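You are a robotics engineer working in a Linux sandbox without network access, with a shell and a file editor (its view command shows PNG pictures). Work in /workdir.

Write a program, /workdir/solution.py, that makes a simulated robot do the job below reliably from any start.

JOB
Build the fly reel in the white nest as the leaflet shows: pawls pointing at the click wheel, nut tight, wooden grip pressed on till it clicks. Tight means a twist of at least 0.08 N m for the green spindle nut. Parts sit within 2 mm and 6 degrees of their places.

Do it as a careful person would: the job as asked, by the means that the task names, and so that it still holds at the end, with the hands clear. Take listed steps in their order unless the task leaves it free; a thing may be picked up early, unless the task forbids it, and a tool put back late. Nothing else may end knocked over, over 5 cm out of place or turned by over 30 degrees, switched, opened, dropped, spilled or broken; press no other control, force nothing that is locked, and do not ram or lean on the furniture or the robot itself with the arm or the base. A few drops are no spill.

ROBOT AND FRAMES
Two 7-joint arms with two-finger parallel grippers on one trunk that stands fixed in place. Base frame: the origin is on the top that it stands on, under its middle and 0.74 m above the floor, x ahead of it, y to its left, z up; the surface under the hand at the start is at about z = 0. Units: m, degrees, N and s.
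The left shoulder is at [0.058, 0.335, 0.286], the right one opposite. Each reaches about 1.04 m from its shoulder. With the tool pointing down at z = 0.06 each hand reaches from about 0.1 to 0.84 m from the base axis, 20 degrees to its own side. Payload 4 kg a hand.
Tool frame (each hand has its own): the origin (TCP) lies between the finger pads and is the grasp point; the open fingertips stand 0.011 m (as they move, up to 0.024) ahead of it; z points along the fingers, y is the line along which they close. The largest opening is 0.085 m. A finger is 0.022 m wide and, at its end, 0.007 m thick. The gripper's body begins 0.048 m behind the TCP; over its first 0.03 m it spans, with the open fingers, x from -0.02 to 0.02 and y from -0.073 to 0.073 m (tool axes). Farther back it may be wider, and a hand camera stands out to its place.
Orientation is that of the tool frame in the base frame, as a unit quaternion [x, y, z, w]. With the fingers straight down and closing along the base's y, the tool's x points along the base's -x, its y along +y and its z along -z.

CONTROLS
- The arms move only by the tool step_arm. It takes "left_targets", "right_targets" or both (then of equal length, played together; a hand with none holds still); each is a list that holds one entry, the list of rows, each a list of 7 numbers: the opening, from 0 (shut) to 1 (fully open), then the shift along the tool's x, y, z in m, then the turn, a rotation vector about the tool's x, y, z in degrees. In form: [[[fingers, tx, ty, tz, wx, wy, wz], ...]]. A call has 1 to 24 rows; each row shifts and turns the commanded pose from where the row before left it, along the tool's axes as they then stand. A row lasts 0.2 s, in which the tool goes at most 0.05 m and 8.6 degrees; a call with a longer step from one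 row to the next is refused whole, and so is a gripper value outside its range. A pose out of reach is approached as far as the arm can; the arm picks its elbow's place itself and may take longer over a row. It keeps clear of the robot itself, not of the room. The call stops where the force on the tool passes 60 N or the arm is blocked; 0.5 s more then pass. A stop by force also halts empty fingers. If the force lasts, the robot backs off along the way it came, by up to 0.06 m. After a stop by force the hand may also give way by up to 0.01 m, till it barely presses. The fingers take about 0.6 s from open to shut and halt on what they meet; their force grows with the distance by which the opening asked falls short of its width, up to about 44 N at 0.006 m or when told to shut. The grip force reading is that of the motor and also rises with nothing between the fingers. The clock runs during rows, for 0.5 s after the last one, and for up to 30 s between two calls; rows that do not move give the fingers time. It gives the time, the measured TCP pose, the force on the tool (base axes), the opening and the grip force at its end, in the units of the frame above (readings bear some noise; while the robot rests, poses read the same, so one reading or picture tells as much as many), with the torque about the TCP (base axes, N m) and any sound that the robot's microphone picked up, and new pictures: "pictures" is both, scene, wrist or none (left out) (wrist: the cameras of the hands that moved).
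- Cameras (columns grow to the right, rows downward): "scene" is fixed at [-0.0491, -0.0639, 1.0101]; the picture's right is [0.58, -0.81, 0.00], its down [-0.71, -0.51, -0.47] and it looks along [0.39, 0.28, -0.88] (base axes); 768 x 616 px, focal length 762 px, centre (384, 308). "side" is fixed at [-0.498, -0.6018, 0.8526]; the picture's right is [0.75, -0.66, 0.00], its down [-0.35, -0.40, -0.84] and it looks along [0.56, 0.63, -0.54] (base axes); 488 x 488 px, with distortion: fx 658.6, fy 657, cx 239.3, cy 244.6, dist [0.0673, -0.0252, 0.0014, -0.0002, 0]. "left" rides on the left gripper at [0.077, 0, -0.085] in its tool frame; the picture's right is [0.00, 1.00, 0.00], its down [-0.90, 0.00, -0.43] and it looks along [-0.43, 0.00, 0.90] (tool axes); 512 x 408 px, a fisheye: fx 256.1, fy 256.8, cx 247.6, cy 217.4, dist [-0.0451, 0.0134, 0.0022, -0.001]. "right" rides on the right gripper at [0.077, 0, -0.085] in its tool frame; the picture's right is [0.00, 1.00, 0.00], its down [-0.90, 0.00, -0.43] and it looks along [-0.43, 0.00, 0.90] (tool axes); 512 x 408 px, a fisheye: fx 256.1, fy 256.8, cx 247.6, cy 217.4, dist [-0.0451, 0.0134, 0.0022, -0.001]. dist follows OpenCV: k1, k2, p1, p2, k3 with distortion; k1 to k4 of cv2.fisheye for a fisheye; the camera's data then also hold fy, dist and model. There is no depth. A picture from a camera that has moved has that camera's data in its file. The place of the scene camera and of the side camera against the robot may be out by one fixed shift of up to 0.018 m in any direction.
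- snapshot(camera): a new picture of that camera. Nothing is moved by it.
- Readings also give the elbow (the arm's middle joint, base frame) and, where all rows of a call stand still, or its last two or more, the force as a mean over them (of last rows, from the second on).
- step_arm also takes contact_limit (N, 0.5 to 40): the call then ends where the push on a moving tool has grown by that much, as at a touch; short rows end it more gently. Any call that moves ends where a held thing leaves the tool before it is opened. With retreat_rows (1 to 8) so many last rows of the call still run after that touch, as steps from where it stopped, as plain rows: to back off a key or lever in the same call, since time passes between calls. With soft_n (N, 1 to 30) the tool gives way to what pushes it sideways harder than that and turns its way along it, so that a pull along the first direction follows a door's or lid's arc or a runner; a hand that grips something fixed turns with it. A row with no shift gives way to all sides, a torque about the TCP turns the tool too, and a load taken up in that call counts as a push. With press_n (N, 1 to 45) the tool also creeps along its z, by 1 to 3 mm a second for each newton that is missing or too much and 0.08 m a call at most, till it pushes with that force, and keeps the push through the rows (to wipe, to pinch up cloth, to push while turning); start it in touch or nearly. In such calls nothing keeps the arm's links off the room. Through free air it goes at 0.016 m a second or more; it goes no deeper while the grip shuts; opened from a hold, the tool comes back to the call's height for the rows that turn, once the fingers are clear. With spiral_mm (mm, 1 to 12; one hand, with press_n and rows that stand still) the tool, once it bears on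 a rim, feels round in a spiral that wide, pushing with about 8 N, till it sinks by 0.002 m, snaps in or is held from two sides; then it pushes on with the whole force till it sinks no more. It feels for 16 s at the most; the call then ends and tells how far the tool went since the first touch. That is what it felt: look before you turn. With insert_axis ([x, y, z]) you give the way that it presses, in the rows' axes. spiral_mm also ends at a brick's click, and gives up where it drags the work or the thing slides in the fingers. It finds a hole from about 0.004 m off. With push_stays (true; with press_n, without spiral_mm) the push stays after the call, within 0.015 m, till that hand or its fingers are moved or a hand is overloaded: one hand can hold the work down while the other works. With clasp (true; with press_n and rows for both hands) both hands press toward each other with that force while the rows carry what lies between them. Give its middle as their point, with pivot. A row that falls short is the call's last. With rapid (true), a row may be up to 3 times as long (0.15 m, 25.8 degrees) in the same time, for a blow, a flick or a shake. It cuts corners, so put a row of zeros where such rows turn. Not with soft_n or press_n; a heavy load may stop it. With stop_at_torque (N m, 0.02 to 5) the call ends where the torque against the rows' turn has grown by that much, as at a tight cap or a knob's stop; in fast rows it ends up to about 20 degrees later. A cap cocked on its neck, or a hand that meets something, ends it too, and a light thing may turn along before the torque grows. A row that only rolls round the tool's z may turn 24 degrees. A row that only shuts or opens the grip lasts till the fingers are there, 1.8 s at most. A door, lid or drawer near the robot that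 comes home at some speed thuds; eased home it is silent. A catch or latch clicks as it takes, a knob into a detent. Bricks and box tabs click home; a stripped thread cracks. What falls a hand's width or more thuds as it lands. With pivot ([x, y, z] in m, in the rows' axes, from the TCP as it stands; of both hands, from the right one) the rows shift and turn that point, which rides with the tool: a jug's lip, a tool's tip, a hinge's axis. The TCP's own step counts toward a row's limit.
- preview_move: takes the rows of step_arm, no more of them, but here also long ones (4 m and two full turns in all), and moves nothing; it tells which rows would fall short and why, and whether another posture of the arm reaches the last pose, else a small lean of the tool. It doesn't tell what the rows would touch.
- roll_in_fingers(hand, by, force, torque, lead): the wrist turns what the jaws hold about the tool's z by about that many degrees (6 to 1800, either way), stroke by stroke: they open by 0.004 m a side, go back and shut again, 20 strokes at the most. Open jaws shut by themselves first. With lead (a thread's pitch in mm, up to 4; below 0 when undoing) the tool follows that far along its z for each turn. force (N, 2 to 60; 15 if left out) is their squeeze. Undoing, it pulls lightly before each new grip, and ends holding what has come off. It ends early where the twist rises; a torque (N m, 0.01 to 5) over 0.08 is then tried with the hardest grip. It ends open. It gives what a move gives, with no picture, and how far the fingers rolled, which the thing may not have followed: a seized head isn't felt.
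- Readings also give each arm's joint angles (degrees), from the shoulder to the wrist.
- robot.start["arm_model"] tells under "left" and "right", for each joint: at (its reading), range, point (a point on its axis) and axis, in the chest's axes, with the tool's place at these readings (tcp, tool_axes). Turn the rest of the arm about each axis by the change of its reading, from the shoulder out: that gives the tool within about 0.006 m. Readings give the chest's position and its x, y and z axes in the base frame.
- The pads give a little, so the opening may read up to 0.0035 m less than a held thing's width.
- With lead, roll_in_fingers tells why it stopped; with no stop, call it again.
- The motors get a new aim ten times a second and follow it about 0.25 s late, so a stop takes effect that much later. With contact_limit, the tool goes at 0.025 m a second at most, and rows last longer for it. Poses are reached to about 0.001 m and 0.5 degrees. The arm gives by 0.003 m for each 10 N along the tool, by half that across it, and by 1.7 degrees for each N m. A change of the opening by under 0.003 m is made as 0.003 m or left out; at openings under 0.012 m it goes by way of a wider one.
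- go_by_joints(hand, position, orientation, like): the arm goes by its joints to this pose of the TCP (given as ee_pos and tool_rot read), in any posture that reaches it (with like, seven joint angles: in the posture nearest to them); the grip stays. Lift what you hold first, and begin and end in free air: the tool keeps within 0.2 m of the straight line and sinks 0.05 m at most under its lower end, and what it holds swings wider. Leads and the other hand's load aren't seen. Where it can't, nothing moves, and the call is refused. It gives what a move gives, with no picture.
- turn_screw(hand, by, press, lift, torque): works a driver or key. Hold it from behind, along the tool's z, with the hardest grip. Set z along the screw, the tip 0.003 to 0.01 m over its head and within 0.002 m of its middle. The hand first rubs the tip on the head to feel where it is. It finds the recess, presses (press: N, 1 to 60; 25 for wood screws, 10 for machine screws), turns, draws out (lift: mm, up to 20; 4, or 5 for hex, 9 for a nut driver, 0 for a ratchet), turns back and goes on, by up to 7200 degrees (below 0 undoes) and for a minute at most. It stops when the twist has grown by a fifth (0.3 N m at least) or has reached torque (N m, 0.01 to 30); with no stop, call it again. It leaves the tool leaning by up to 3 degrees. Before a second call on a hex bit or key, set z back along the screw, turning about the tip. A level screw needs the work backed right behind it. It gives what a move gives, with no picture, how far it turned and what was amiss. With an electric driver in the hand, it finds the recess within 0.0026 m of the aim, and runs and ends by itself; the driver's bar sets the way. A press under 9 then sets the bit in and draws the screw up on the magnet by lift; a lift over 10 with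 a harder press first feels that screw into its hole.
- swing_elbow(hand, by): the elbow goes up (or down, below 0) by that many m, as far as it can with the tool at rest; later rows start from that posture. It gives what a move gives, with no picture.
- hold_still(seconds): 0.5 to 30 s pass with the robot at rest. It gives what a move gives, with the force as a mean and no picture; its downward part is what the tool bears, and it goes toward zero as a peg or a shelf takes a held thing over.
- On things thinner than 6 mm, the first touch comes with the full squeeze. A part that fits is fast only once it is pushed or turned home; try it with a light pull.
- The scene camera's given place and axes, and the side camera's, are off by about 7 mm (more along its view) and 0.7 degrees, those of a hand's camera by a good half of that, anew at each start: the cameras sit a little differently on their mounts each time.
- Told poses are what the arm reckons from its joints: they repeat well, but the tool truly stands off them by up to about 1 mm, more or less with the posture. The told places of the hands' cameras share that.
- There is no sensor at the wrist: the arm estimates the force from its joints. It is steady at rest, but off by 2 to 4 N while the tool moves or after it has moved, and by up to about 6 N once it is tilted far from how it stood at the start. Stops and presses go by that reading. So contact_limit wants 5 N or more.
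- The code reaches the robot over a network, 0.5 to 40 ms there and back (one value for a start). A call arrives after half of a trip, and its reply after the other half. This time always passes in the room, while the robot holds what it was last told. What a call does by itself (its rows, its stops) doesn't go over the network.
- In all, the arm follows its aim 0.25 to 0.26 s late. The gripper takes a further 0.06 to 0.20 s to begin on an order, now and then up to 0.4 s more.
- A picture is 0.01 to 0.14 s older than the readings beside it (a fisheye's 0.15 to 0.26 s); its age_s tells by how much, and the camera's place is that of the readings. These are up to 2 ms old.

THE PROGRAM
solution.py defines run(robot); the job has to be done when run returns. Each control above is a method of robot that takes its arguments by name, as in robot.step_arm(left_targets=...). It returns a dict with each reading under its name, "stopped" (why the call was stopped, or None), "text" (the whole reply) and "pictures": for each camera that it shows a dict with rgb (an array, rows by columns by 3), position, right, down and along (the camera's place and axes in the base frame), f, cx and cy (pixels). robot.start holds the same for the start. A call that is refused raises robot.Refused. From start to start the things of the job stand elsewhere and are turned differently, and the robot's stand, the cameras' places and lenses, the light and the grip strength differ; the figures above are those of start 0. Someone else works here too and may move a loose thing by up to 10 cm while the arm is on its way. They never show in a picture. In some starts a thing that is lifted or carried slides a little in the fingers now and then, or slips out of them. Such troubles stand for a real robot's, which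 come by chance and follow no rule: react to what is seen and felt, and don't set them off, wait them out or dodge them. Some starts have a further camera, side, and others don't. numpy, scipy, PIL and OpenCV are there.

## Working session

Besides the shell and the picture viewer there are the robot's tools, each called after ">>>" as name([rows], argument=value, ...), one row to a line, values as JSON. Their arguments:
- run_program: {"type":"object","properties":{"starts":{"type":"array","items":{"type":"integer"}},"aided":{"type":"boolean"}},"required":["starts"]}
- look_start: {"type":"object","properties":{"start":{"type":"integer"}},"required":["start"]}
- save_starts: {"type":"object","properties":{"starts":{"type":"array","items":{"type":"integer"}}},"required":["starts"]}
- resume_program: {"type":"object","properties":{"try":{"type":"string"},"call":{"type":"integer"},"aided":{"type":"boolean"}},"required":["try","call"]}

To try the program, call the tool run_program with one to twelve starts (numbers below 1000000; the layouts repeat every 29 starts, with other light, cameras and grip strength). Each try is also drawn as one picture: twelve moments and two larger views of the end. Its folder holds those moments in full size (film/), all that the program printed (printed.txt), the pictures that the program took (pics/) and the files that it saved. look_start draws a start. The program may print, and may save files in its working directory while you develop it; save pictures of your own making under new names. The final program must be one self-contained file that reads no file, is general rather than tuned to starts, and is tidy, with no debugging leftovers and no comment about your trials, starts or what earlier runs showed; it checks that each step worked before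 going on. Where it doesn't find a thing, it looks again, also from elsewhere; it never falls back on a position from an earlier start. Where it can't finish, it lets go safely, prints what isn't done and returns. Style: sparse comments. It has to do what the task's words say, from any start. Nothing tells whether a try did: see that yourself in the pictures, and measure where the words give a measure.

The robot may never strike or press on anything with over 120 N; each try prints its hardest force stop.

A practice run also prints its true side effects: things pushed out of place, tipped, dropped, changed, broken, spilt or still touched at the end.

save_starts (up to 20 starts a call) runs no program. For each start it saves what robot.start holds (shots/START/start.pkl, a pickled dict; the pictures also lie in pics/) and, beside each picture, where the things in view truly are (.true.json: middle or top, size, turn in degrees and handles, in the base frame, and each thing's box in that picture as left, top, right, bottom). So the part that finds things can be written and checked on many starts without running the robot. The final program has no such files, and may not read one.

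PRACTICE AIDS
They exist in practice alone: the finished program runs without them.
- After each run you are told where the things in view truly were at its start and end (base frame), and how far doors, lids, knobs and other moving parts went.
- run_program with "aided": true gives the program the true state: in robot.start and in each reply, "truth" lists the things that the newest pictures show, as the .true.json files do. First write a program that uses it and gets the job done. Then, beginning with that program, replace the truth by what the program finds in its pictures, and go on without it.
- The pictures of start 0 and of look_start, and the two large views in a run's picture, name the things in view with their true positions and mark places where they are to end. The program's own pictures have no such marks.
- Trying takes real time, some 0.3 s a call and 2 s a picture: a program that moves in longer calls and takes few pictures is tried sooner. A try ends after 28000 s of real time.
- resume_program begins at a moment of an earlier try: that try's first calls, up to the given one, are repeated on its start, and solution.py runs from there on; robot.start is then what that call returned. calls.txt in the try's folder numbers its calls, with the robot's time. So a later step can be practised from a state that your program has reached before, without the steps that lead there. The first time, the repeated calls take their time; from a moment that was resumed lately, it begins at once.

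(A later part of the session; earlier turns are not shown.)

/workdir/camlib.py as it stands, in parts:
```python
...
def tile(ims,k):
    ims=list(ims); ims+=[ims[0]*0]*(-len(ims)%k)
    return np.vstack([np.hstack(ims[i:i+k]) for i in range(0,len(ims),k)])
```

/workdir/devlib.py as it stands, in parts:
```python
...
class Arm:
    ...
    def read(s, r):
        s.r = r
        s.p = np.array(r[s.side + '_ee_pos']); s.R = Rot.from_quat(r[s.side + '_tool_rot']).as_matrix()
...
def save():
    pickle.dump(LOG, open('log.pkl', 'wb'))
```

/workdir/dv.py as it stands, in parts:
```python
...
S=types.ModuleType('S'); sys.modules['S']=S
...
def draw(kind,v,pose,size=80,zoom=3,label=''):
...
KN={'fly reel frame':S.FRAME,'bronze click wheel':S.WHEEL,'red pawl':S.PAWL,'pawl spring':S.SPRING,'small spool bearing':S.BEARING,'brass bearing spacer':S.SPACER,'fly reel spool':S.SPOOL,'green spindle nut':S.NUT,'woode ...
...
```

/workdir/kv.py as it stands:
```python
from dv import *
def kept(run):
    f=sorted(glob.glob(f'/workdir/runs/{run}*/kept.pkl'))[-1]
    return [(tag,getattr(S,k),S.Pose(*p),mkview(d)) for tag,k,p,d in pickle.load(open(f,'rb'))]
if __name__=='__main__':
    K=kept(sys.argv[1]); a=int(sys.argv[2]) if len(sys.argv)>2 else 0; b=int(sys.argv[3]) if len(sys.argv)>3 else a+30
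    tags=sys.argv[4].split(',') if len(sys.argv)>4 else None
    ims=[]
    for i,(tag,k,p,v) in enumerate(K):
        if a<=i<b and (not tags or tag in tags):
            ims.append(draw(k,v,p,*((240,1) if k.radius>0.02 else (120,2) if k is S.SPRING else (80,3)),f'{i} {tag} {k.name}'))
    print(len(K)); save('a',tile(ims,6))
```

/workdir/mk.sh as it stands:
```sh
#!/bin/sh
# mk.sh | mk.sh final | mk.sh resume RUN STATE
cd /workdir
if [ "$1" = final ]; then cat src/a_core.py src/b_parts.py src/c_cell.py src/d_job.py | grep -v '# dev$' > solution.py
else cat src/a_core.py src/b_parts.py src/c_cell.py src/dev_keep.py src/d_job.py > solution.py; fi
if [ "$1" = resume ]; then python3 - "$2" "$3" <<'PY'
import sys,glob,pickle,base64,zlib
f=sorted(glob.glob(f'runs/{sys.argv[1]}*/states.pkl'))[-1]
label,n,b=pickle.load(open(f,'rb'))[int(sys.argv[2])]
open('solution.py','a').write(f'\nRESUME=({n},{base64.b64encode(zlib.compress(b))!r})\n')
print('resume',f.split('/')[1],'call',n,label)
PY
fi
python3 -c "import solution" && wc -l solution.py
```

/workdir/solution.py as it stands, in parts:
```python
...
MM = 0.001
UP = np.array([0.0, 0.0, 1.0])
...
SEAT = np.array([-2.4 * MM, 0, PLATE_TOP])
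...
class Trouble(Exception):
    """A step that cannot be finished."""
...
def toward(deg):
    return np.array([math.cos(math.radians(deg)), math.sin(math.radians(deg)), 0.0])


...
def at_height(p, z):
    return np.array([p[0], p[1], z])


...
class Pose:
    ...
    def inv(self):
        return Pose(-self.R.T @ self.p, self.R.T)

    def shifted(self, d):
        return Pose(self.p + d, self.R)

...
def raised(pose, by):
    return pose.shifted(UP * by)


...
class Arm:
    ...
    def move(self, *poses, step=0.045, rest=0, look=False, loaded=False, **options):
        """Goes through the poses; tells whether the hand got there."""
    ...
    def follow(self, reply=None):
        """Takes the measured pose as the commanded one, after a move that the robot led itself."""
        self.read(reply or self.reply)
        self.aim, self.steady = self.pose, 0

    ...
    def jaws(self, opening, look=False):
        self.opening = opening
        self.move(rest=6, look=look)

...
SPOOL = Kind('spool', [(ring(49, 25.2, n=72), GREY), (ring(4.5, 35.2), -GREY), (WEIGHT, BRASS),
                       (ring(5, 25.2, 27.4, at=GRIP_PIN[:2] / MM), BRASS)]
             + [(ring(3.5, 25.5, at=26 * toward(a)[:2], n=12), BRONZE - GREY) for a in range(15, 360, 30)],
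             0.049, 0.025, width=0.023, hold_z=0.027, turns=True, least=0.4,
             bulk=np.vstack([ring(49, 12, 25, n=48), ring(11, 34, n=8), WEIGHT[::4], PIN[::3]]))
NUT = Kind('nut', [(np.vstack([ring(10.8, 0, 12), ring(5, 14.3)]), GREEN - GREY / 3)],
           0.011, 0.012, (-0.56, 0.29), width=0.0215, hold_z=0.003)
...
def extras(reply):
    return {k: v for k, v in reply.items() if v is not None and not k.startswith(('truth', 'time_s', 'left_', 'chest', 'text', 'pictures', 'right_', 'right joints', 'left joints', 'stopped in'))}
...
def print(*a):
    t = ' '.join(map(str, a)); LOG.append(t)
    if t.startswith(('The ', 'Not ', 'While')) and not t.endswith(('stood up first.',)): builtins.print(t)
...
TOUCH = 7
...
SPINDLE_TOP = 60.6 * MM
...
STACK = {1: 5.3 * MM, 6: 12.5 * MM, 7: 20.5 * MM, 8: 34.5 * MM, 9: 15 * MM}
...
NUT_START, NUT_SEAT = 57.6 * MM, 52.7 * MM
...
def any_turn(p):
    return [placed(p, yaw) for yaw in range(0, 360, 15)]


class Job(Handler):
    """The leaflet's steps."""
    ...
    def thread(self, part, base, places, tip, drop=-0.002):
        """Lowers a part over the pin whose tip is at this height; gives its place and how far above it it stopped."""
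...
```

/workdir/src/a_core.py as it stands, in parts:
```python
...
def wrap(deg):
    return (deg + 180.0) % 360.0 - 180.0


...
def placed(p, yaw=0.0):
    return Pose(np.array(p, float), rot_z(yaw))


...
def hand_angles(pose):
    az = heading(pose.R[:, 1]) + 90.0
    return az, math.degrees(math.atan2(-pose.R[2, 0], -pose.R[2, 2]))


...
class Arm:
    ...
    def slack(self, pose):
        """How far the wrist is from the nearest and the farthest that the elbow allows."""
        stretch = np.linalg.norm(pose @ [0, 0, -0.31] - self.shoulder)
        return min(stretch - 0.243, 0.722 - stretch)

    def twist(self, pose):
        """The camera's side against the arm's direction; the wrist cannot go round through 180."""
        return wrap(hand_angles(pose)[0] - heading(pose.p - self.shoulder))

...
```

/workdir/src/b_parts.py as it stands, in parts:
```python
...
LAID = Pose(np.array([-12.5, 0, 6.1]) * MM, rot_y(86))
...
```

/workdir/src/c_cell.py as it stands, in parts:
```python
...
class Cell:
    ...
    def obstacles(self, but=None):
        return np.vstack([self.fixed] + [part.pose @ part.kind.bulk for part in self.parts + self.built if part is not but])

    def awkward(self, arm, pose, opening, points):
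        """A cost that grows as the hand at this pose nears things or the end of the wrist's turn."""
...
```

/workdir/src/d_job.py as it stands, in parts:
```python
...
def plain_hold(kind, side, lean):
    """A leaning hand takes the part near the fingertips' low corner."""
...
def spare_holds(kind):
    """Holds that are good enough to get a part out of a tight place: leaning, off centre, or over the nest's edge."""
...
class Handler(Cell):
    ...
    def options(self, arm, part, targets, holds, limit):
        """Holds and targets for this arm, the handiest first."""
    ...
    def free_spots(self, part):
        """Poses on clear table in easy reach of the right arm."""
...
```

```bash
cd /workdir && ./mk.sh resume 037_start60 11 && cat >> solution.py <<'E'

def tr(job, arm, label):
    T = job.robot.snapshot(camera=arm.side).get('truth') or []
    builtins.print(label, [(t['name'][-6:], np.round(np.array(t['centre'])*1000).astype(int).tolist(), t['yaw'], t['tilt']) for t in T if t['name'] in ('red pawl', 'fly reel frame', 'bronze click wheel', 'green spindle nut')])
def put_nut(self, part):
    spool = self.built[-1]
    below = STACK[9]
    self.thread(part, spool, any_turn(UP * (NUT_START - below)), SPINDLE_TOP - below, -0.004)
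    arm, start, turned = self.grasp.arm, self.grasp.arm.pose.p, 0.0
    builtins.print('seat', (self.nest @ SEAT) * 1000, 'spool', spool.pose.p * 1000, 'hand', start * 1000)
    self.grasp = None
    tr(self, arm, 'start')
    for _ in range(4):
        arm.follow(self.robot.roll_in_fingers(hand=arm.side, by=1080, force=15, torque=0.15, lead=0.9))
        builtins.print('  rolled', extras(arm.reply), (arm.pose.p - start) * 1000, np.round(arm.pose.R[:, 2], 3) * 57.3, arm.joints, arm.force)
        tr(self, arm, 'after')
        if arm.reply['stopped']:
            break
    raise Trouble('exp')
Job.put_nut = put_nut
Job.withdraw = lambda self: None
E
```

```text
resume 037_start60 call 225 nut
1477 solution.py
```

>>> resume_program(try="037_start60", call=225, aided=true)

```text
start 60: the program ran to its end; ended at 659 s after 17 calls; force stops 0; side effects: none; picture: runs/039_start60/film.png
truly, at the start (base frame, m): fly reel frame middle [0.31, 0.289, 0.031], turned 3.0 degrees; bronze click wheel middle [0.219, 0.065, 0.004], turned -128.0 degrees; red pawl middle [0.168, -0.001, 0.004], turned -35.0 degrees; pawl spring middle [0.219, 0.196, 0.004], turned -3.0 degrees; small spool bearing middle [0.269, -0.06, 0.004], turned 60.0 degrees; red pawl middle [0.19, -0.083, 0.004], turned -58.0 degrees; pawl spring middle [0.087, 0.042, 0.004], turned -175.0 degrees; small spool bearing middle [0.201, 0.142, 0.004], turned 52.0 degrees; brass bearing spacer middle [0.45, 0.272, 0.007], turned -21.0 degrees; fly reel spool middle [0.424, -0.068, 0.02], turned 67.0 degrees; green spindle nut middle [0.139, 0.084, 0.007], turned -92.0 degrees; wooden grip middle [0.266, 0.038, 0.007], turned -30.0 degrees; care kit leaflet middle [0.62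, 0.618, 0.133], turned -95.0 degrees; care kit case middle [0.358, 0.598, 0.012], turned -95.0 degrees; fly reel leaflet middle [0.627, 0.055, 0.133], turned -95.0 degrees; knurled rotor nut middle [0.362, -0.266, 0.007], turned -95.0 degrees
truly, at the end (base frame, m): fly reel frame middle [0.363, 0.08, 0.037], turned -95.0 degrees; bronze click wheel middle [0.355, 0.081, 0.015], turned -89.0 degrees; red pawl middle [0.357, 0.102, 0.014], turned 95.0 degrees; pawl spring middle [0.348, 0.05, 0.014], turned -95.0 degrees; small spool bearing middle [0.355, 0.081, 0.023], turned 85.0 degrees; red pawl middle [0.353, 0.06, 0.014], turned -101.0 degrees; small spool bearing middle [0.355, 0.081, 0.045], turned 63.0 degrees; brass bearing spacer middle [0.355, 0.081, 0.034], turned -55.0 degrees; fly reel spool middle [0.355, 0.081, 0.041], turned -96.0 degrees; green spindle nut middle [0.355, 0.081, 0.066], turned -67.0 degrees; wooden grip middle [0.266, 0.038, 0.007], turned -30.0 degrees; fly reel leaflet middle [0.627, 0.055, 0.133], turned -95.0 degrees; rusty bearing middle [0.292, -0.26, 0.006], turned -95.0 degrees; knurled rotor nut middle [0.362, -0.266, 0.007], turned -95.0 degrees; blue bearing middle [0.219, -0.288, 0.006], turned -95.0 degrees; surf reel spool middle [0.323, -0.564, 0.025], turned -95.0 degrees
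seat [354.54  80.97   6.  ] spool [355.41  80.2   21.  ] hand [354.6  79.6  90.8]
start [(' frame', [363, 79, 37], -95.0, 0), (' wheel', [354, 80, 15], -89.0, 0), ('d pawl', [357, 101, 14], 94.0, 0), ('d pawl', [353, 59, 14], -101.0, 0), ('le nut', [355, 80, 72], -68.0, 0)]
  rolled {'fingers rolled': 1010.0, 'strokes': 6} [ 0.6  2.  -3.8] [ -0.17  -0.17 -57.3 ] [-2.9, 52.2, -69.9, 114.2, 58.7, 59.9, 170.2] [ 0.9  0.7 -2.2]
after [(' frame', [363, 81, 37], -97.0, 0), (' wheel', [355, 82, 15], -91.0, 0), ('d pawl', [358, 103, 14], 92.0, 0), ('d pawl', [352, 61, 14], -103.0, 0), ('le nut', [355, 82, 69], 3.0, 0)]
  rolled {'fingers rolled': 890.0, 'strokes': 6} [ 0.7  1.9 -6.3] [  0.46   0.23 -57.3 ] [-1.1, 49.7, -66.2, 114.6, 57.1, 56.9, 161.2] [-0.4 -0.5 -1.7]
after [(' frame', [363, 81, 37], -97.0, 0), (' wheel', [355, 82, 15], -91.0, 0), ('d pawl', [358, 102, 14], 93.0, 0), ('d pawl', [353, 61, 14], -103.0, 0), ('le nut', [355, 82, 67], -167.0, 0)]
  rolled {'stopped': 'the twist at the wrist rose to the torque asked for', 'fingers rolled': 251.0, 'strokes': 4} [ 0.7  2.1 -6.9] [  0.17  -0.   -57.3 ] [19.9, 32.9, -28.1, 115.2, 25.1, 37.6, 38.3] [ 0.  -0.1 -1.3]
after [(' frame', [363, 80, 37], -95.0, 0), (' wheel', [355, 81, 15], -89.0, 0), ('d pawl', [357, 102, 14], 95.0, 0), ('d pawl', [353, 60, 14], -101.0, 0), ('le nut', [355, 81, 66], -67.0, 0)]
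Not done: exp. Still to fit: nut, grip
The verdict: 11 seen; frame z 0.037 tilt 0 odd: [('green spindle nut', np.float64(20.1), 0, 0), ('wooden grip', np.float64(100.2), 0, 86)]
```

```bash
cd /workdir && ./mk.sh resume 037_start60 11 && cat >> solution.py <<'E'

def tr(job, arm, label):
    T = job.robot.snapshot(camera=arm.side).get('truth') or []
    builtins.print(label, [(t['name'][-4:], *np.round(np.array(t['centre'])*1000).astype(int).tolist(), t['yaw'], t['tilt']) for t in T if t['name'] in ('red pawl', 'fly reel frame', 'green spindle nut')])
def lower(self, pose, touch=TOUCH):
    arm = self.grasp.arm
    goal = pose @ self.grasp.held.inv()
    arm.move(Pose(at_height(goal.p, arm.aim.p[2] - 0.002), goal.R), rest=1)
    tr(self, arm, 'hover')
    for h in (10, 8, 7, 6, 5, 4, 3):
        arm.move(raised(goal, h * MM), rest=1, loaded=True)
        tr(self, arm, f'{h} {(arm.pose.p - goal.p) * 1000} {arm.force}')
    self.grasp = None
    raise Trouble('exp')
Job.lower = lower
Job.withdraw = lambda self: None
E
```

```text
resume 037_start60 call 225 nut
1477 solution.py
```

>>> resume_program(try="037_start60", call=225, aided=true)

```text
start 60: the program ran to its end; ended at 493 s after 24 calls; force stops 0; side effects: fly nut is still touched; picture: runs/040_start60/film.png
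truly, at the start (base frame, m): fly reel frame middle [0.31, 0.289, 0.031], turned 3.0 degrees; bronze click wheel middle [0.219, 0.065, 0.004], turned -128.0 degrees; red pawl middle [0.168, -0.001, 0.004], turned -35.0 degrees; pawl spring middle [0.219, 0.196, 0.004], turned -3.0 degrees; small spool bearing middle [0.269, -0.06, 0.004], turned 60.0 degrees; red pawl middle [0.19, -0.083, 0.004], turned -58.0 degrees; pawl spring middle [0.087, 0.042, 0.004], turned -175.0 degrees; small spool bearing middle [0.201, 0.142, 0.004], turned 52.0 degrees; brass bearing spacer middle [0.45, 0.272, 0.007], turned -21.0 degrees; fly reel spool middle [0.424, -0.068, 0.02], turned 67.0 degrees; green spindle nut middle [0.139, 0.084, 0.007], turned -92.0 degrees; wooden grip middle [0.266, 0.038, 0.007], turned -30.0 degrees; care kit leaflet middle [0.62, 0.618, 0.133], turned -95.0 degrees; care kit case middle [0.358, 0.598, 0.012], turned -95.0 degrees; fly reel leaflet middle [0.627, 0.055, 0.133], turned -95.0 degrees; knurled rotor nut middle [0.362, -0.266, 0.007], turned -95.0 degrees
truly, at the end (base frame, m): fly reel frame middle [0.362, 0.079, 0.037], turned -95.0 degrees; fly reel spool middle [0.354, 0.08, 0.041], turned -96.0 degrees; green spindle nut middle [0.354, 0.08, 0.072], turned -67.0 degrees; wooden grip middle [0.266, 0.038, 0.007], turned -30.0 degrees; fly reel leaflet middle [0.627, 0.055, 0.133], turned -95.0 degrees; rusty bearing middle [0.292, -0.26, 0.006], turned -95.0 degrees; knurled rotor nut middle [0.362, -0.266, 0.007], turned -95.0 degrees; blue bearing middle [0.219, -0.288, 0.006], turned -95.0 degrees; surf reel spool middle [0.323, -0.564, 0.025], turned -95.0 degrees; winged drag nut middle [0.407, -0.321, 0.01], turned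 -95.0 degrees; bearing retainer middle [0.336, -0.324, 0.005], turned -95.0 degrees; scrap tray middle [0.199, -0.555, 0.011], turned -95.0 degrees
hover [('rame', 362, 80, 37, -96.0, 0), (' nut', 354, 80, 83, -68.0, 0)]
10 [-0.12 -0.69  9.75] [ 1.2  1.3 -0.8] [('rame', 362, 80, 37, -96.0, 0), (' nut', 354, 80, 77, -68.0, 0)]
8 [-0.02 -0.49  8.05] [ 1.   0.8 -0.2] [('rame', 362, 80, 37, -96.0, 0), (' nut', 354, 80, 74, -68.0, 0)]
7 [-0.02 -0.39  6.65] [-0.1  0.8 -1. ] [('rame', 362, 79, 37, -95.0, 0), (' nut', 354, 80, 73, -67.0, 0)]
6 [-0.32 -0.59  5.15] [ 0.4  0.4 -3. ] [('rame', 362, 79, 37, -95.0, 0), (' nut', 354, 80, 72, -67.0, 0)]
5 [-0.32 -0.59  5.05] [ 0.2  0.4 -1.5] [('rame', 362, 79, 37, -95.0, 0), (' nut', 354, 80, 72, -67.0, 0)]
4 [-0.32 -0.59  5.05] [-0.1  0.5  1.1] [('rame', 362, 79, 37, -95.0, 0), (' nut', 354, 80, 72, -67.0, 0)]
3 [-0.32 -0.59  5.05] [-0.4  0.8  3.4] [('rame', 362, 79, 37, -95.0, 0), (' nut', 354, 80, 72, -67.0, 0)]
Not done: exp. Still to fit: nut, grip
The verdict: 3 seen; frame z 0.037 tilt 0 odd: [('green spindle nut', np.float64(20.0), 0, 0), ('wooden grip', np.float64(100.2), 0, 86)]
```

```bash
cd /workdir && ./mk.sh resume 037_start60 11 && cat >> solution.py <<'E'

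def tr(job, arm, label):
    T = []
    for cam in (arm.side, 'scene'):
        T += [t for t in job.robot.snapshot(camera=cam).get('truth') or [] if not any(o['centre'] == t['centre'] for o in T)]
    builtins.print(label, [(t['name'][-4:], *np.round(np.array(t['centre'])*1000).astype(int).tolist(), int(t['yaw']), t['tilt']) for t in T if t['name'] in ('red pawl', 'fly reel frame', 'green spindle nut')], arm.heard)
def lower(self, pose, touch=TOUCH):
    arm = self.grasp.arm
    goal = pose @ self.grasp.held.inv()
    arm.move(Pose(at_height(goal.p, arm.aim.p[2] - 0.002), goal.R), rest=1)
    tr(self, arm, 'hover')
    for dx, dy in ((0, 0), (1.2, 0), (0, 1.5), (-2, 0), (0, -2.5), (3, 0)):
        g = goal.shifted(goal.R @ [dx * MM, dy * MM, 0])
        arm.move(raised(g, 14 * MM), rest=1)
        arm.move(raised(g, 9 * MM), rest=1, step=0.003)
        arm.jaws(0.0255)
        tr(self, arm, f'{dx} {dy} dropped')
        arm.move(raised(goal, 5 * MM), rest=1)
        arm.jaws(0)
        arm.move(raised(goal, 14 * MM), rest=1, step=0.002)
        tr(self, arm, f'lifted {arm.force}')
    self.grasp = None
    raise Trouble('exp')
Job.lower = lower
Job.withdraw = lambda self: None
E
```

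```text
resume 037_start60 call 225 nut
1477 solution.py
```

>>> resume_program(try="037_start60", call=225, aided=true)

```text
start 60: the program ran to its end; ended at 541 s after 71 calls; force stops 0; side effects: none; picture: runs/041_start60/film.png
truly, at the start (base frame, m): fly reel frame middle [0.31, 0.289, 0.031], turned 3.0 degrees; bronze click wheel middle [0.219, 0.065, 0.004], turned -128.0 degrees; red pawl middle [0.168, -0.001, 0.004], turned -35.0 degrees; pawl spring middle [0.219, 0.196, 0.004], turned -3.0 degrees; small spool bearing middle [0.269, -0.06, 0.004], turned 60.0 degrees; red pawl middle [0.19, -0.083, 0.004], turned -58.0 degrees; pawl spring middle [0.087, 0.042, 0.004], turned -175.0 degrees; small spool bearing middle [0.201, 0.142, 0.004], turned 52.0 degrees; brass bearing spacer middle [0.45, 0.272, 0.007], turned -21.0 degrees; fly reel spool middle [0.424, -0.068, 0.02], turned 67.0 degrees; green spindle nut middle [0.139, 0.084, 0.007], turned -92.0 degrees; wooden grip middle [0.266, 0.038, 0.007], turned -30.0 degrees; care kit leaflet middle [0.62, 0.618, 0.133], turned -95.0 degrees; care kit case middle [0.358, 0.598, 0.012], turned -95.0 degrees; fly reel leaflet middle [0.627, 0.055, 0.133], turned -95.0 degrees; knurled rotor nut middle [0.362, -0.266, 0.007], turned -95.0 degrees
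truly, at the end (base frame, m): fly reel frame middle [0.362, 0.08, 0.037], turned -95.0 degrees; fly reel spool middle [0.354, 0.08, 0.041], turned -96.0 degrees; green spindle nut middle [0.502, 0.04, 0.007], turned 137.0 degrees; wooden grip middle [0.266, 0.038, 0.007], turned -30.0 degrees; fly reel leaflet middle [0.627, 0.055, 0.133], turned -95.0 degrees; rusty bearing middle [0.292, -0.26, 0.006], turned -95.0 degrees; knurled rotor nut middle [0.362, -0.266, 0.007], turned -95.0 degrees; blue bearing middle [0.219, -0.288, 0.006], turned -95.0 degrees; surf reel spool middle [0.323, -0.564, 0.025], turned -95.0 degrees; winged drag nut middle [0.407, -0.321, 0.01], turned -95.0 degrees; bearing retainer middle [0.336, -0.324, 0.005], turned -95.0 degrees; scrap tray middle [0.199, -0.555, 0.011], turned -95.0 degrees
hover [('rame', 362, 80, 37, -96, 0), (' nut', 354, 80, 84, -67, 0)] 
0 0 dropped [('rame', 362, 80, 37, -96, 0), (' nut', 354, 81, 72, -68, 0)] 
lifted [ 0.4  0.3 -2.7] [('rame', 363, 79, 37, -95, 0), (' nut', 355, 81, 81, -67, 0)] 
1.2 0 dropped [('rame', 362, 80, 37, -95, 0), (' nut', 354, 80, 72, -69, 0)] 
lifted [ 0.3 -0.3 -2.1] [('rame', 362, 80, 37, -95, 0), (' nut', 354, 80, 81, -69, 0)] 
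0 1.5 dropped [('rame', 362, 80, 37, -95, 0), (' nut', 502, 40, 7, 137, 180)] 
lifted [ 0.1 -0.3 -2.8] [('rame', 362, 80, 37, -95, 0), (' nut', 502, 40, 7, 137, 180)] 
-2 0 dropped [('rame', 362, 80, 37, -95, 0), (' nut', 502, 40, 7, 137, 180)] 
lifted [ 0.3  1.1 -2. ] [('rame', 362, 80, 37, -95, 0), (' nut', 502, 40, 7, 137, 180)] 
0 -2.5 dropped [('rame', 362, 80, 37, -95, 0), (' nut', 502, 40, 7, 137, 180)] 
lifted [ 0.3 -0.1 -2.5] [('rame', 362, 80, 37, -95, 0), (' nut', 502, 40, 7, 137, 180)] 
3 0 dropped [('rame', 362, 80, 37, -95, 0), (' nut', 502, 40, 7, 137, 180)] 
lifted [ 1.5  0.4 -3.2] [('rame', 362, 80, 37, -95, 0), (' nut', 502, 40, 7, 137, 180)] 
Not done: exp. Still to fit: nut, grip
The verdict: 3 seen; frame z 0.037 tilt 0 odd: [('green spindle nut', np.float64(20.0), 0, 0), ('wooden grip', np.float64(100.2), 0, 86)]
```

```bash
cd /workdir && cat > t.py <<'E'
from kv import *
NM={v.name:k for k,v in KN.items()}
def tr(k,p,v):
    T=[t for t in v.truth or [] if t['name']==NM[k.name]]
    return min(T,key=lambda t:np.linalg.norm(t['centre']-p.p)) if T else None
for r in sys.argv[1:]:
  K=kept(r); print(r); n=0
  for i,(tag,k,p,v) in enumerate(K):
    if tag=='closed': c=(tr(k,p,v),v,p)
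    if tag=='hover':
        t=tr(k,p,v); n+=1
        if t and c[0]:
            d=(v.hand.inv()@t['centre']-c[1].hand.inv()@c[0]['centre'])*1000
            e=(v.hand.inv()@p.p-c[1].hand.inv()@c[2].p)*1000
            dy=S.wrap(t['yaw']-S.hand_angles(v.hand)[0]-c[0]['yaw']+S.hand_angles(c[1].hand)[0])
            if np.abs(d).max()>1.5 or np.abs(e).max()>1 or (t['tilt']>2 and k.name!='grip'): print('  ',i,k.name,'true',d.round(1),t['tilt'],round(dy),'est',e.round(1))
        else: print('  ',i,k.name,'no truth')
  print('  n',n)
E
python3 t.py 037_start5{8,9} 037_start6{0,1,2,3,4,5}
```

```text
037_start58
   74 bearing true [ 0.4 -0.3 -0.3] 0 0 est [-5.4 -0.1  0. ]
   85 bearing true [ 0.2 -0.5 -0.4] 0 0 est [-5.4 -0.1 -0. ]
   91 bearing true [ 0.2 -0.3 -0.2] 0 0 est [-5.6 -0.2  0. ]
   97 bearing true [ 0.4 -0.2 -0.6] 0 0 est [-5.9 -0.2 -0. ]
   103 bearing true [-0.4 -0.5 -0.7] 0 0 est [-6.  -0.2  0. ]
   109 bearing true [-1.   0.2  0.1] 0 0 est [-6.1 -0.  -0. ]
   115 bearing true [-0.6  0.5  0.2] 0 1 est [-5.7 -0.1  0. ]
  n 25
037_start59
  n 11
037_start60
  n 14
037_start61
   62 pawl true [ 8.  -7.5 19.2] 90 138 est [-1.3  4.7  0. ]
  n 12
037_start62
  n 3
037_start63
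   36 spring true [ 27.1 -56.6  21.1] 0 -178 est [ 6.  -0.7  0. ]
  n 22
037_start64
   3 frame true [ 1.6 -2.7 -0. ] 0 0 est [-0.  0.  0.]
  n 8
037_start65
   18 pawl true [ 1.7  0.4 -0.9] 2 -1 est [ 1.3 -0.1  0. ]
   95 bearing true [-0.   0.  -0.2] 0 0 est [-2.7 -0.8 -0. ]
   101 bearing true [-0.3  0.1  0.3] 0 0 est [-2.7 -0.9  0. ]
  n 17
```

```bash
cd /workdir && grep -n "state\|once more\|plan \|SHORT\|preview\|Not done\|unw\|keeps\|fix\|stock" runs/037_start61/log.txt | cut -c1-290 | head -34; python3 - <<'E'
import pickle,numpy as np
s=pickle.load(open('shots/3/start.pkl','rb'))
print(s['arm_model']['right'])
E
```

```text
1:== state 0 frame call 3
2:right fix [ 1.04 -2.27 11.57] [-0.35  0.13 -0.63] nest [0.3  0.35 0.  ] 3.1474341524951512 0.17542501996068724 5
3:   unwound [-59.1, 27.2, 19.1, 63.9, -8.5, 90.1, -38.7]
4:left fix [-3.16  6.74 -7.49] [-0.02  0.12 -0.32] nest [0.3  0.34 0.  ] 2.637486794852975 0.19308475471885345 5
5:stock 12 / 12 [('fram', 186, 557, 0, 0.46), ('spoo', 382, 200, 0, 0.9), ('clic', 144, 227, 0, 0.76), ('nut', 309, 475, 0, 0.62), ('bear', 193, 442, 0, 0.95), ('bear', 382, 495, 0, 0.89), ('grip', 161, 273, 0, 0.6), ('spac', 423, 376, 0, 0.6), ('pawl', 269, 185, 0, 0.76), ('pawl', 198, 25
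6:plan frame left [131.  15.] [ 3. 15.] [ 1.92  0.   59.22] 1.3
14:== state 1 click wheel call 56
15:plan click wheel right [75. -0.] [63. -0.] [ 0.    0.   25.68] 3.0
25:== state 2 pawl call 73
26:plan pawl right [184.  -0.] [-87.  -0.] [ 0.   0.  28.2] 6.4
37:== state 3 pawl call 88
38:   SHORT [ 235.21 -803.45  350.  ] [245.  -0.] [303.1 322.3 212.7] [-87.   0.] [ 1.5 -0.1 -0.1] [69.4, 70.8, -2.4, 1.1, 2.3, 108.1, -156.4] {'right hand out of reach, approached as far as the arm can': 'row 3 (row 3: joint 4 at its end (1 is at the shoulder); short by 0.01 m and 0.0 deg
39:   SHORT [380.69 -47.82 350.  ] [-5. -0.] [316.6 422.  349.1] [-5.  0.] [-1.1  0.6 -0.4] [-66.4, -5.9, -40.8, 102.7, -3.8, 81.7, 31.3] {'left hand out of reach, approached as far as the arm can': 'row 2 (row 2: the arm would meet the other arm; short by 0.035 m and 0.0 degrees)'}
40:   unwound [58.4, 25.4, 15.4, 66.3, -6.7, 88.9, -39.3]
41:   preview 7 left hand would fall short: row 4, 5, 6, 7 (row 4: the arm would meet the other arm; short by 0.023 m and 0.0 degrees; no clear posture reaches the last pose from here; it does with the tool turned by [27.0, 12.0, 0.0] degrees about the base axes)
42:   preview 7 left hand would fall short: row 4, 5, 6, 7 (row 4: the arm would meet the other arm; short by 0.023 m and 0.0 degrees; no clear posture reaches the last pose from here; it does with the tool turned by [30.0, 5.0, 0.0] degrees about the base axes)
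43:   preview 7 left hand would fall short: row 4, 5, 6, 7 (row 4: the arm would meet the other arm; short by 0.023 m and 0.0 degrees; no clear posture reaches the last pose from here; it does with the tool turned by [15.0, -2.0, 0.0] degrees about the base axes)
44:   preview 7 left hand would fall short: row 4, 5, 6, 7 (row 4: the arm would meet the other arm; short by 0.023 m and 0.0 degrees; no clear posture reaches the last pose from here; it does with the tool turned by [27.0, 12.0, 0.0] degrees about the base axes)
45:   preview 7 left hand would fall short: row 4, 5, 6, 7 (row 4: the arm would meet the other arm; short by 0.023 m and 0.0 degrees; no clear posture reaches the last pose from here; it does with the tool turned by [30.0, 5.0, 0.0] degrees about the base axes)
46:   preview 7 left hand would fall short: row 5, 6, 7 (row 5: the arm would meet the other arm; short by 0.08 m and 0.0 degrees; no clear posture reaches the last pose from here; it does with the tool turned by [26.0, 12.0, -8.0] degrees about the base axes)
47:   preview 7 left hand would fall short: row 4, 5, 6, 7 (row 4: the arm would meet the other arm; short by 0.023 m and 0.0 degrees; no clear posture reaches the last pose from here; it does with the tool turned by [15.0, -2.0, 0.0] degrees about the base axes)
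48:   preview 7 left hand would fall short: row 4, 5, 6, 7 (row 4: the arm would meet the other arm; short by 0.023 m and 0.0 degrees; no clear posture reaches the last pose from here; it does with the tool turned by [22.0, 21.0, 0.0] degrees about the base axes)
49:   preview 7 left hand would fall short: row 5, 6, 7 (row 5: the arm would meet the other arm; short by 0.06 m and 0.0 degrees; no clear posture reaches the last pose from here; it does with the tool turned by [29.0, 5.0, -8.0] degrees about the base axes)
50:   preview 7 left hand would fall short: row 4, 5, 6, 7 (row 4: the arm would meet the other arm; short by 0.023 m and 0.0 degrees; no clear posture reaches the last pose from here; it does with the tool turned by [23.0, 19.0, 0.0] degrees about the base axes)
51:   preview 8 left hand would fall short: row 5, 6, 7, 8 (row 5: the arm would meet the other arm; short by 0.023 m and 0.0 degrees; no clear posture reaches the last pose from here; it does with the tool turned by [10.0, 11.0, 0.0] degrees about the base axes)
52:   preview 7 left hand would fall short: row 5, 6, 7 (row 5: the arm would meet the other arm; short by 0.05 m and 0.0 degrees; no clear posture reaches the last pose from here; it does with the tool turned by [10.0, 10.0, -3.0] degrees about the base axes)
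53:   preview 8 left hand would fall short: row 5, 6, 7, 8 (row 5: the arm would meet the other arm; short by 0.023 m and 0.0 degrees; no clear posture reaches the last pose from here; it does with the tool turned by [-5.0, 30.0, 0.0] degrees about the base axes)
54:   preview 8 left hand would fall short: row 5, 6, 7, 8 (row 5: the arm would meet the other arm; short by 0.029 m and 0.0 degrees; no clear posture reaches the last pose from here; it does with the tool turned by [22.0, 18.0, -8.0] degrees about the base axes)
55:   preview 7 left hand would fall short: row 1, 5, 6, 7 (row 1: the arm would meet the other arm; short by 0.0 m and 3.0 degrees; no clear posture reaches the last pose from here; it does with the tool turned by [29.0, -3.0, -8.0] degrees about the base axes)
56:   preview 8 left hand would fall short: row 5, 6, 7, 8 (row 5: the arm would meet the other arm; short by 0.039 m and 0.0 degrees; no clear posture reaches the last pose from here; it does with the tool turned by [19.0, 22.0, -8.0] degrees about the base axes)
57:   preview 8 left hand would fall short: row 5, 6, 7, 8 (row 5: the arm would meet the other arm; short by 0.045 m and 0.0 degrees; no clear posture reaches the last pose from here; it does with the tool turned by [8.0, 12.0, -4.0] degrees about the base axes)
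58:   preview 8 left hand would fall short: row 4, 5, 6, 7, 8 (row 4: the arm would meet the other arm; short by 0.026 m and 0.0 degrees; no clear posture reaches the last pose from here; it does with the tool turned by [3.0, -15.0, -3.0] degrees about the base axes)
59:   preview 10 left hand would fall short: row 6, 7, 8, 9, 10 (row 6: the arm would meet the other arm; short by 0.051 m and 0.0 degrees; no clear posture reaches the last pose from here; it does with the tool turned by [-5.0, 30.0, 0.0] degrees about the base axes)
60:   preview 10 left hand would fall short: row 6, 7, 8, 9, 10 (row 6: the arm would meet the other arm; short by 0.061 m and 0.0 degrees; no clear posture reaches the last pose from here; it does with the tool turned by [-2.0, 30.0, 0.0] degrees about the base axes)
{'at': [46.61, 24.14, -1.03, 86.23, 0.51, 69.55, 132.3], 'range': [[-175.0, 175.0], [-126.0, 126.0], [-175.0, 175.0], [2.0, 145.0], [-175.0, 175.0], [-117.0, 117.0], [-175.0, 175.0]], 'point': [[0.06, -0.33, -0.1283], [0.0639, -0.3337, 0.0], [0.1276, -0.2756, 0.192], [0.182, -0.2088, 0.3841], [0.3088, -0.0599, 0.3116], [0.3755, 0.0137, 0.2747], [0.3757, 0.0139, 0.1073]], 'axis': [[0.0, 0.0, 1.0], [-0.7267, 0.687, 0.0], [-0.2809, -0.2971, -0.9126], [-0.7378, 0.6749, 0.0074], [-0.6309, -0.6935, 0.3479], [-0.7399, 0.6727, -0.001], [-0.0017, -0.0004, 1.0]], 'slides': [False, False, False, False, False, False, False], 'tcp': [0.3759, 0.0139, -0.0348], 'tool_axes': [[-1.0, -0.0005, -0.0017], [-0.0005, 1.0, 0.0004], [0.0017, 0.0004, -1.0]]}
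```

```bash
cd /workdir && grep -n "state\|once more\|plan \|SHORT\|preview\|Not done\|unw\|keeps\|fix\|stock" runs/037_start58/log.txt | cut -c1-290 | head -30
```

```text
1:== state 0 frame call 7
2:right fix [0.82 0.76 0.43] [-0.56  0.18 -0.6 ] nest [0.3  0.26 0.  ] 5.969138243376847 0.1374255962066968 5
3:   unwound [-58.7, 27.4, 20.1, 63.6, -9.1, 90.7, -38.4]
4:left fix [-0.64 -0.25  4.25] [-0.43  0.08  0.67] nest [0.3  0.26 0.  ] 5.44596622984804 0.41650506785890684 5
5:stock 12 / 12 [('fram', 323, 417, 0, 0.57), ('spoo', 403, 20, 0, 0.78), ('clic', 343, 135, 0, 0.64), ('nut', 184, 212, 0, 0.62), ('bear', 219, 479, 0, 1.0), ('bear', 163, 370, 0, 0.99), ('grip', 118, 199, 0, 0.69), ('spac', 398, 148, 0, 0.61), ('pawl', 257, 148, 0, 0.64), ('pawl', 153, -
6:plan frame left [96. -0.] [110.  -0.] [ 0.   0.  57.2] 1.4
14:== state 1 click wheel call 59
15:plan click wheel left [90. -0.] [110.  -0.] [ 0.    0.   25.68] 1.1
25:== state 2 pawl call 72
26:plan pawl left [-48.  -0.] [-85.  -0.] [ 0.   0.  28.2] 4.6
36:== state 3 pawl call 85
37:plan pawl right [55. -0.] [81. -0.] [ 0.   0.  28.2] 5.7
47:== state 4 spring call 102
48:plan spring right [138.  -0.] [202.  -0.] [ 0.   0.  28.7] 6.6
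58:== state 5 spring call 115
59:plan spring right [37. -0.] [21. -0.] [ 0.   0.  28.7] 3.9
62:The spring once more: it lay elsewhere.
63:== state 6 spring call 120
64:plan spring right [39. 30.] [15. 30.] [ 4.    1.07 27.76] 2.1
72:The spring once more: it had to be moved first.
73:== state 7 spring call 132
74:plan spring right [15. -0.] [21. -0.] [ 0.   0.  28.7] 3.6
84:== state 8 bearing call 145
85:   preview 6 right hand would fall short: row 5, 6 (row 5: the arm would meet the other arm; short by 0.03 m and 0.0 degrees; no clear posture reaches the last pose from here; it does with the tool turned by [7.0, 13.0, 0.0] degrees about the base axes)
86:   preview 6 right hand would fall short: row 5, 6 (row 5: the arm would meet the other arm; short by 0.03 m and 0.0 degrees; no clear posture reaches the last pose from here; it does with the tool turned by [13.0, 8.0, 0.0] degrees about the base axes)
87:   preview 6 right hand would fall short: row 5, 6 (row 5: the arm would meet the other arm; short by 0.03 m and 0.0 degrees; no clear posture reaches the last pose from here; it does with the tool turned by [11.0, 11.0, 0.0] degrees about the base axes)
88:plan bearing right [-15.  15.] [-15.  15.] [ 1.86 -0.5  27.52] 2.1
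96:The bearing once more: it had to be moved first.
97:== state 9 bearing call 160
98:plan bearing right [ 0. -0.] [-9. -0.] [ 0.  0. 26.] 1.8
```

```bash
cd /workdir && cp -r src src_v4 && cat > st.py <<'E'
from kv import *
import io
exec(compile(open('src/d_job.py').read(),'d','exec'),S.__dict__)
class R: pass
def state(run,n):
    f=sorted(glob.glob(f'runs/{run}*/states.pkl'))[-1]; s=int(f.split('start')[1].split('/')[0])
    r=R(); r.start=pickle.load(open(f'shots/{s%29}/start.pkl','rb'))
    class U(pickle.Unpickler):
        def persistent_load(self,n): return {'robot':r,'reply':r.start,'none':None}[n] if n in('robot','reply','none') else getattr(S,n)
    j=S.Job(r); j.__dict__.update(U(io.BytesIO(pickle.load(open(f,'rb'))[n][2])).load()); return j
E
cat > t.py <<'E'
from st import *
j=state('037_start63',14); part=j.parts[0]; print(part.kind.name,part.pose.p,part.pose.yaw,j.nest.inv()@part.pose.p)
spots=j.free_spots(part); hold=S.plain_hold(part.kind,180,-55); pts=j.obstacles(part)
for a in j.arms:
    pick=part.pose@hold.pose
    print(a.side,'pick',j.awkward(a,pick,0.027,pts),a.slack(pick),a.twist(pick))
    for s in spots[::12]: print((j.nest.inv()@s.p).round(2),[round(j.awkward(a,S.placed(s.p,y)@S.LAID.inv()@hold.pose,0.021,pts),1) for y in range(0,360,30)])
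j=state('037_start62',3); part=[p for p in j.parts if p.kind is S.PAWL][0]; print(part.pose.p,part.pose.yaw)
for a in j.arms:
    print(a.side,[(round(c,1),np.round(S.hand_angles(part.pose@h.pose)).tolist()) for c,h,_ in j.options(a,part,j.free_spots(part),S.spare_holds(part.kind),20)])
E
python3 t.py
```

```text
grip [0.3976 0.2368 0.    ] 149.3365638556084 [0.0996 0.1201 0.    ]
right pick inf -0.00038695616845985104 -92.16464720482747
[0.1  0.12 0.  ] [np.float64(0.0), np.float64(26.0), np.float64(28.0), np.float64(25.9), np.float64(4.3), np.float64(13.1), inf, inf, inf, inf, inf, np.float64(0.3)]
[0.04 0.13 0.  ] [np.float64(0.0), np.float64(0.6), np.float64(27.7), np.float64(26.3), np.float64(2.4), np.float64(0.3), inf, inf, inf, inf, inf, np.float64(0.2)]
[-0.02  0.13  0.  ] [np.float64(25.0), np.float64(0.3), np.float64(2.4), np.float64(26.6), np.float64(25.0), np.float64(2.1), np.float64(0.7), inf, inf, inf, inf, np.float64(25.0)]
[0.01 0.18 0.  ] [np.float64(25.0), np.float64(0.3), np.float64(3.1), np.float64(26.6), np.float64(0.5), np.float64(0.0), inf, inf, inf, inf, inf, np.float64(26.4)]
left pick inf -0.10348050302144371 -15.467547123489624
[0.1  0.12 0.  ] [inf, np.float64(25.8), np.float64(25.0), np.float64(25.0), np.float64(4.3), np.float64(12.7), np.float64(20.0), np.float64(15.0), np.float64(7.0), np.float64(0.0), np.float64(1.0), inf]
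[0.04 0.13 0.  ] [inf, inf, np.float64(25.0), np.float64(25.0), np.float64(2.4), np.float64(0.3), np.float64(3.6), np.float64(2.3), np.float64(0.0), np.float64(0.0), inf, inf]
[-0.02  0.13  0.  ] [inf, inf, np.float64(0.6), np.float64(25.0), np.float64(25.0), np.float64(2.1), np.float64(0.0), np.float64(0.0), np.float64(0.0), inf, inf, inf]
[0.01 0.18 0.  ] [inf, inf, np.float64(2.0), np.float64(25.0), np.float64(0.5), np.float64(0.0), np.float64(0.0), np.float64(0.0), np.float64(0.0), np.float64(0.4), inf, inf]
[0.0699 0.0361 0.    ] 107.39999999999999
right [(np.float64(6.0), [77.0, 30.0]), (np.float64(6.8), [82.0, 30.0]), (np.float64(7.1), [77.0, 15.0]), (np.float64(7.6), [82.0, 15.0]), (np.float64(8.5), [257.0, -30.0]), (np.float64(9.2), [262.0, -30.0]), (np.float64(9.3), [77.0, 45.0]), (np.float64(9.4), [257.0, -15.0]), (np.float64(10.0), [262.0, -15.0]), (np.float64(11.2), [257.0, -45.0])]
left []
```

```bash
cd /workdir && sed -n '/^RESUME=/,$p' runs/038_start64/solution.py | tail -n +2 | cut -c1-220; ./mk.sh resume 037_start60 10 && cat >> solution.py <<'E'

def tr(job, arm, label):
    T = job.robot.snapshot(camera=arm.side).get('truth') or []
    builtins.print(label, [int(t['yaw']) for t in T if t['name'] in ('red pawl', 'fly reel frame')], [np.round(np.array(t['centre'])*1000).astype(int).tolist() for t in T if t['name'] in ('fly reel frame', 'green spindle nut')])
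_take, _lower = Job.take, Job.lower
def take(self, arm, part, hold):
    _take(self, arm, part, hold)
    if part.kind is SPOOL: builtins.print([t['name'] for t in self.robot.snapshot(camera='scene')['truth'] if 'pawl' in t['name']])
def lower(self, pose, touch=TOUCH):
    if self.grasp.part.kind is not NUT: return _lower(self, pose, touch)
    arm = self.grasp.arm
    goal = pose @ self.grasp.held.inv()
    arm.move(Pose(at_height(goal.p, arm.aim.p[2] - 0.002), goal.R), rest=1)
    tr(self, arm, 'hover')
    def go(g):
        arm.move(raised(g, 13 * MM), rest=1, step=0.002)
        arm.move(raised(g, 9 * MM), rest=1, step=0.002)
        before = arm.pose.p
        arm.move(raised(g, 4.5 * MM), rest=1, step=0.002, loaded=True)
        return before, arm.pose.p[2] - goal.p[2]
    goal = goal.shifted(np.array([0, 0.0009, 0]))
    p, h = go(goal); tr(self, arm, f'first {(p - goal.p) * 1000} {h * 1000:.1f}')
    for a in (0, 180, 90, 270):
        centre = arm.pose.p
        arm.move(raised(arm.aim, 0.008), step=0.002, rest=1)
        tr(self, arm, 'lifted')
        for r in (2.6, 2.2, 1.8, 1.4, 1.0, 0.5):
            p, h = go(Pose(at_height(centre, goal.p[2]) + r * MM * toward(a), goal.R))
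            if h < 0.0058: break
            arm.move(raised(arm.aim, 0.008), step=0.002)
        tr(self, arm, f'dir {a} r {r} {(p - centre)[:2] * 1000} {h * 1000:.1f}')
        arm.move(raised(goal, 5 * MM), rest=1, loaded=True, step=0.0005)
    self.grasp = None
    raise Trouble('exp')
Job.lower, Job.take = lower, take
Job.withdraw = lambda self: None
E
```

```text
def tell(arm):
    r = arm.robot.snapshot(camera=arm.side)
    T = r.get('truth') or []
    b = max((t for t in T if t['name'] == 'small spool bearing' and flat(np.array(t['centre']) - arm.pose.p) < 0.01), key=lambda t: t['centre'][2], default=None)
    return b and (b['centre'][2], 'tilt', b['tilt'], np.round((np.array(b['centre']) - arm.pose.p) @ arm.pose.R[:, :2] * 1000, 1))
def press(self, top, enough):
    start, idle, seat = self.aim, self.force[2], top + tip_reach(self.opening)
    inward = toward(heading(self.shoulder - start.p))
    push, gain = 0.0, math.inf
    print('    start', tell(self))
    while push < 50 and self.pose.p[2] > seat - 0.004 and not enough(self.pose.p[2] - seat, gain, push):
        before, step = self.pose.p[2], min(0.004, (54 - push) / STIFFNESS)
        lean = SAG * (push + 0.5 * step * STIFFNESS) * inward
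        self.move(Pose(at_height(start.p + lean, self.aim.p[2] - step), start.R), rest=1, loaded=True)
        push, gain = self.force[2] - idle, before - self.pose.p[2]
        z = (self.pose.p[2] - 0.0242 - 0.006) * 1000
        if z > 46 or gain < 0.002: print('    push', round(push, 1), 'tipz', round(z, 1), (self.pose.p - start.p) @ start.R[:, :2] * 1000, round(self.width * 1000, 1), tell(self))
        if self.reply['stopped'] or self.aim.p[2] < seat - 0.04:
            break
    missing = self.pose.p[2] - seat
    self.move(Pose(at_height(start.p, self.pose.p[2] + MM * (self.opening > 0)), start.R), step=0.008, loaded=True)
    return missing
Arm.press = press
_let_go = Handler.let_go
def let_go(self):
    if self.grasp.part.kind is BEARING and self.grasp.arm.pose.p[2] > 0.06:
        arm = self.grasp.arm; n = []
        print('  gripped push')
        arm.press(0.006 + 0.040, lambda m, g, p: n.append(1) or len(n) > 4)
    _let_go(self)
Handler.let_go = let_go
_poise = Handler.poise
Handler.poise = lambda self, arm, top, gap: _poise(self, arm, top, min(gap, 0.0100))
ORDER[9:] = []
Job.withdraw = lambda self: None
resume 037_start60 call 212 spool
1477 solution.py
```

>>> resume_program(try="037_start60", call=212, aided=true)

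```text
start 60: the program ran to its end; ended at 574 s after 100 calls; force stops 0; side effects: fly nut is still touched; picture: runs/042_start60/film.png
truly, at the start (base frame, m): fly reel frame middle [0.31, 0.289, 0.031], turned 3.0 degrees; bronze click wheel middle [0.219, 0.065, 0.004], turned -128.0 degrees; red pawl middle [0.168, -0.001, 0.004], turned -35.0 degrees; pawl spring middle [0.219, 0.196, 0.004], turned -3.0 degrees; small spool bearing middle [0.269, -0.06, 0.004], turned 60.0 degrees; red pawl middle [0.19, -0.083, 0.004], turned -58.0 degrees; pawl spring middle [0.087, 0.042, 0.004], turned -175.0 degrees; small spool bearing middle [0.201, 0.142, 0.004], turned 52.0 degrees; brass bearing spacer middle [0.45, 0.272, 0.007], turned -21.0 degrees; fly reel spool middle [0.424, -0.068, 0.02], turned 67.0 degrees; green spindle nut middle [0.139, 0.084, 0.007], turned -92.0 degrees; wooden grip middle [0.266, 0.038, 0.007], turned -30.0 degrees; care kit leaflet middle [0.62, 0.618, 0.133], turned -95.0 degrees; care kit case middle [0.358, 0.598, 0.012], turned -95.0 degrees; fly reel leaflet middle [0.627, 0.055, 0.133], turned -95.0 degrees; knurled rotor nut middle [0.362, -0.266, 0.007], turned -95.0 degrees
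truly, at the end (base frame, m): fly reel frame middle [0.361, 0.081, 0.037], turned -95.0 degrees; bronze click wheel middle [0.353, 0.082, 0.016], turned -88.0 degrees; red pawl middle [0.355, 0.102, 0.014], turned 73.0 degrees; pawl spring middle [0.347, 0.051, 0.014], turned -94.0 degrees; small spool bearing middle [0.354, 0.081, 0.023], turned 85.0 degrees; red pawl middle [0.352, 0.061, 0.014], turned -101.0 degrees; small spool bearing middle [0.354, 0.081, 0.045], turned 62.0 degrees; brass bearing spacer middle [0.353, 0.081, 0.034], turned -56.0 degrees; fly reel spool middle [0.353, 0.081, 0.041], turned -94.0 degrees; green spindle nut middle [0.354, 0.081, 0.072], turned -66.0 degrees; wooden grip middle [0.266, 0.038, 0.007], turned -30.0 degrees; fly reel leaflet middle [0.627, 0.055, 0.133], turned -95.0 degrees; rusty bearing middle [0.292, -0.26, 0.006], turned -95.0 degrees; knurled rotor nut middle [0.362, -0.266, 0.007], turned -95.0 degrees; blue bearing middle [0.219, -0.288, 0.006], turned -95.0 degrees; surf reel spool middle [0.323, -0.564, 0.025], turned -95.0 degrees
['red pawl', 'pawl spring', 'red pawl', 'pawl spring']
hover [-96, 84, -96] [[362, 80, 37], [354, 81, 83]]
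first [ 0.03 -0.62  9.  ] 5.1 [-97, 82, -98] [[362, 81, 37], [354, 82, 72]]
lifted [-97, 80, -98] [[362, 80, 37], [354, 82, 80]]
dir 0 r 1.8 [ 1.8 -1.1] 4.9 [-97, 71, -105] [[363, 81, 37], [355, 82, 72]]
lifted [-96, 70, -104] [[362, 80, 37], [353, 82, 80]]
dir 180 r 0.5 [-0.6  0.1] 4.7 [-96, 69, -101] [[362, 81, 37], [354, 82, 72]]
lifted [-96, 69, -101] [[362, 81, 37], [354, 82, 80]]
dir 90 r 1.8 [0.  1.7] 5.1 [-97, 69, -103] [[362, 81, 37], [353, 82, 72]]
lifted [-97, 69, -103] [[361, 81, 37], [353, 82, 80]]
dir 270 r 1.8 [ 0.4 -1.7] 4.8 [-95, 73, -101] [[361, 80, 37], [353, 80, 72]]
Not done: exp. Still to fit: nut, grip
The verdict: 11 seen; frame z 0.037 tilt 0 odd: [('green spindle nut', np.float64(20.1), 0, 0), ('wooden grip', np.float64(100.2), 0, 86)]
```

```bash
cd /workdir && cat > t.py <<'E'
from kv import *
ims=[]
for r in ('037_start60','037_start63'):
  for i,(tag,k,p,v) in enumerate(kept(r)):
    if k.name=='nut': ims.append(draw(k,v,p,100,3,f'{i} {tag}'))
save('a',tile(ims,5))
E
python3 t.py
```

```text
(no output)
```

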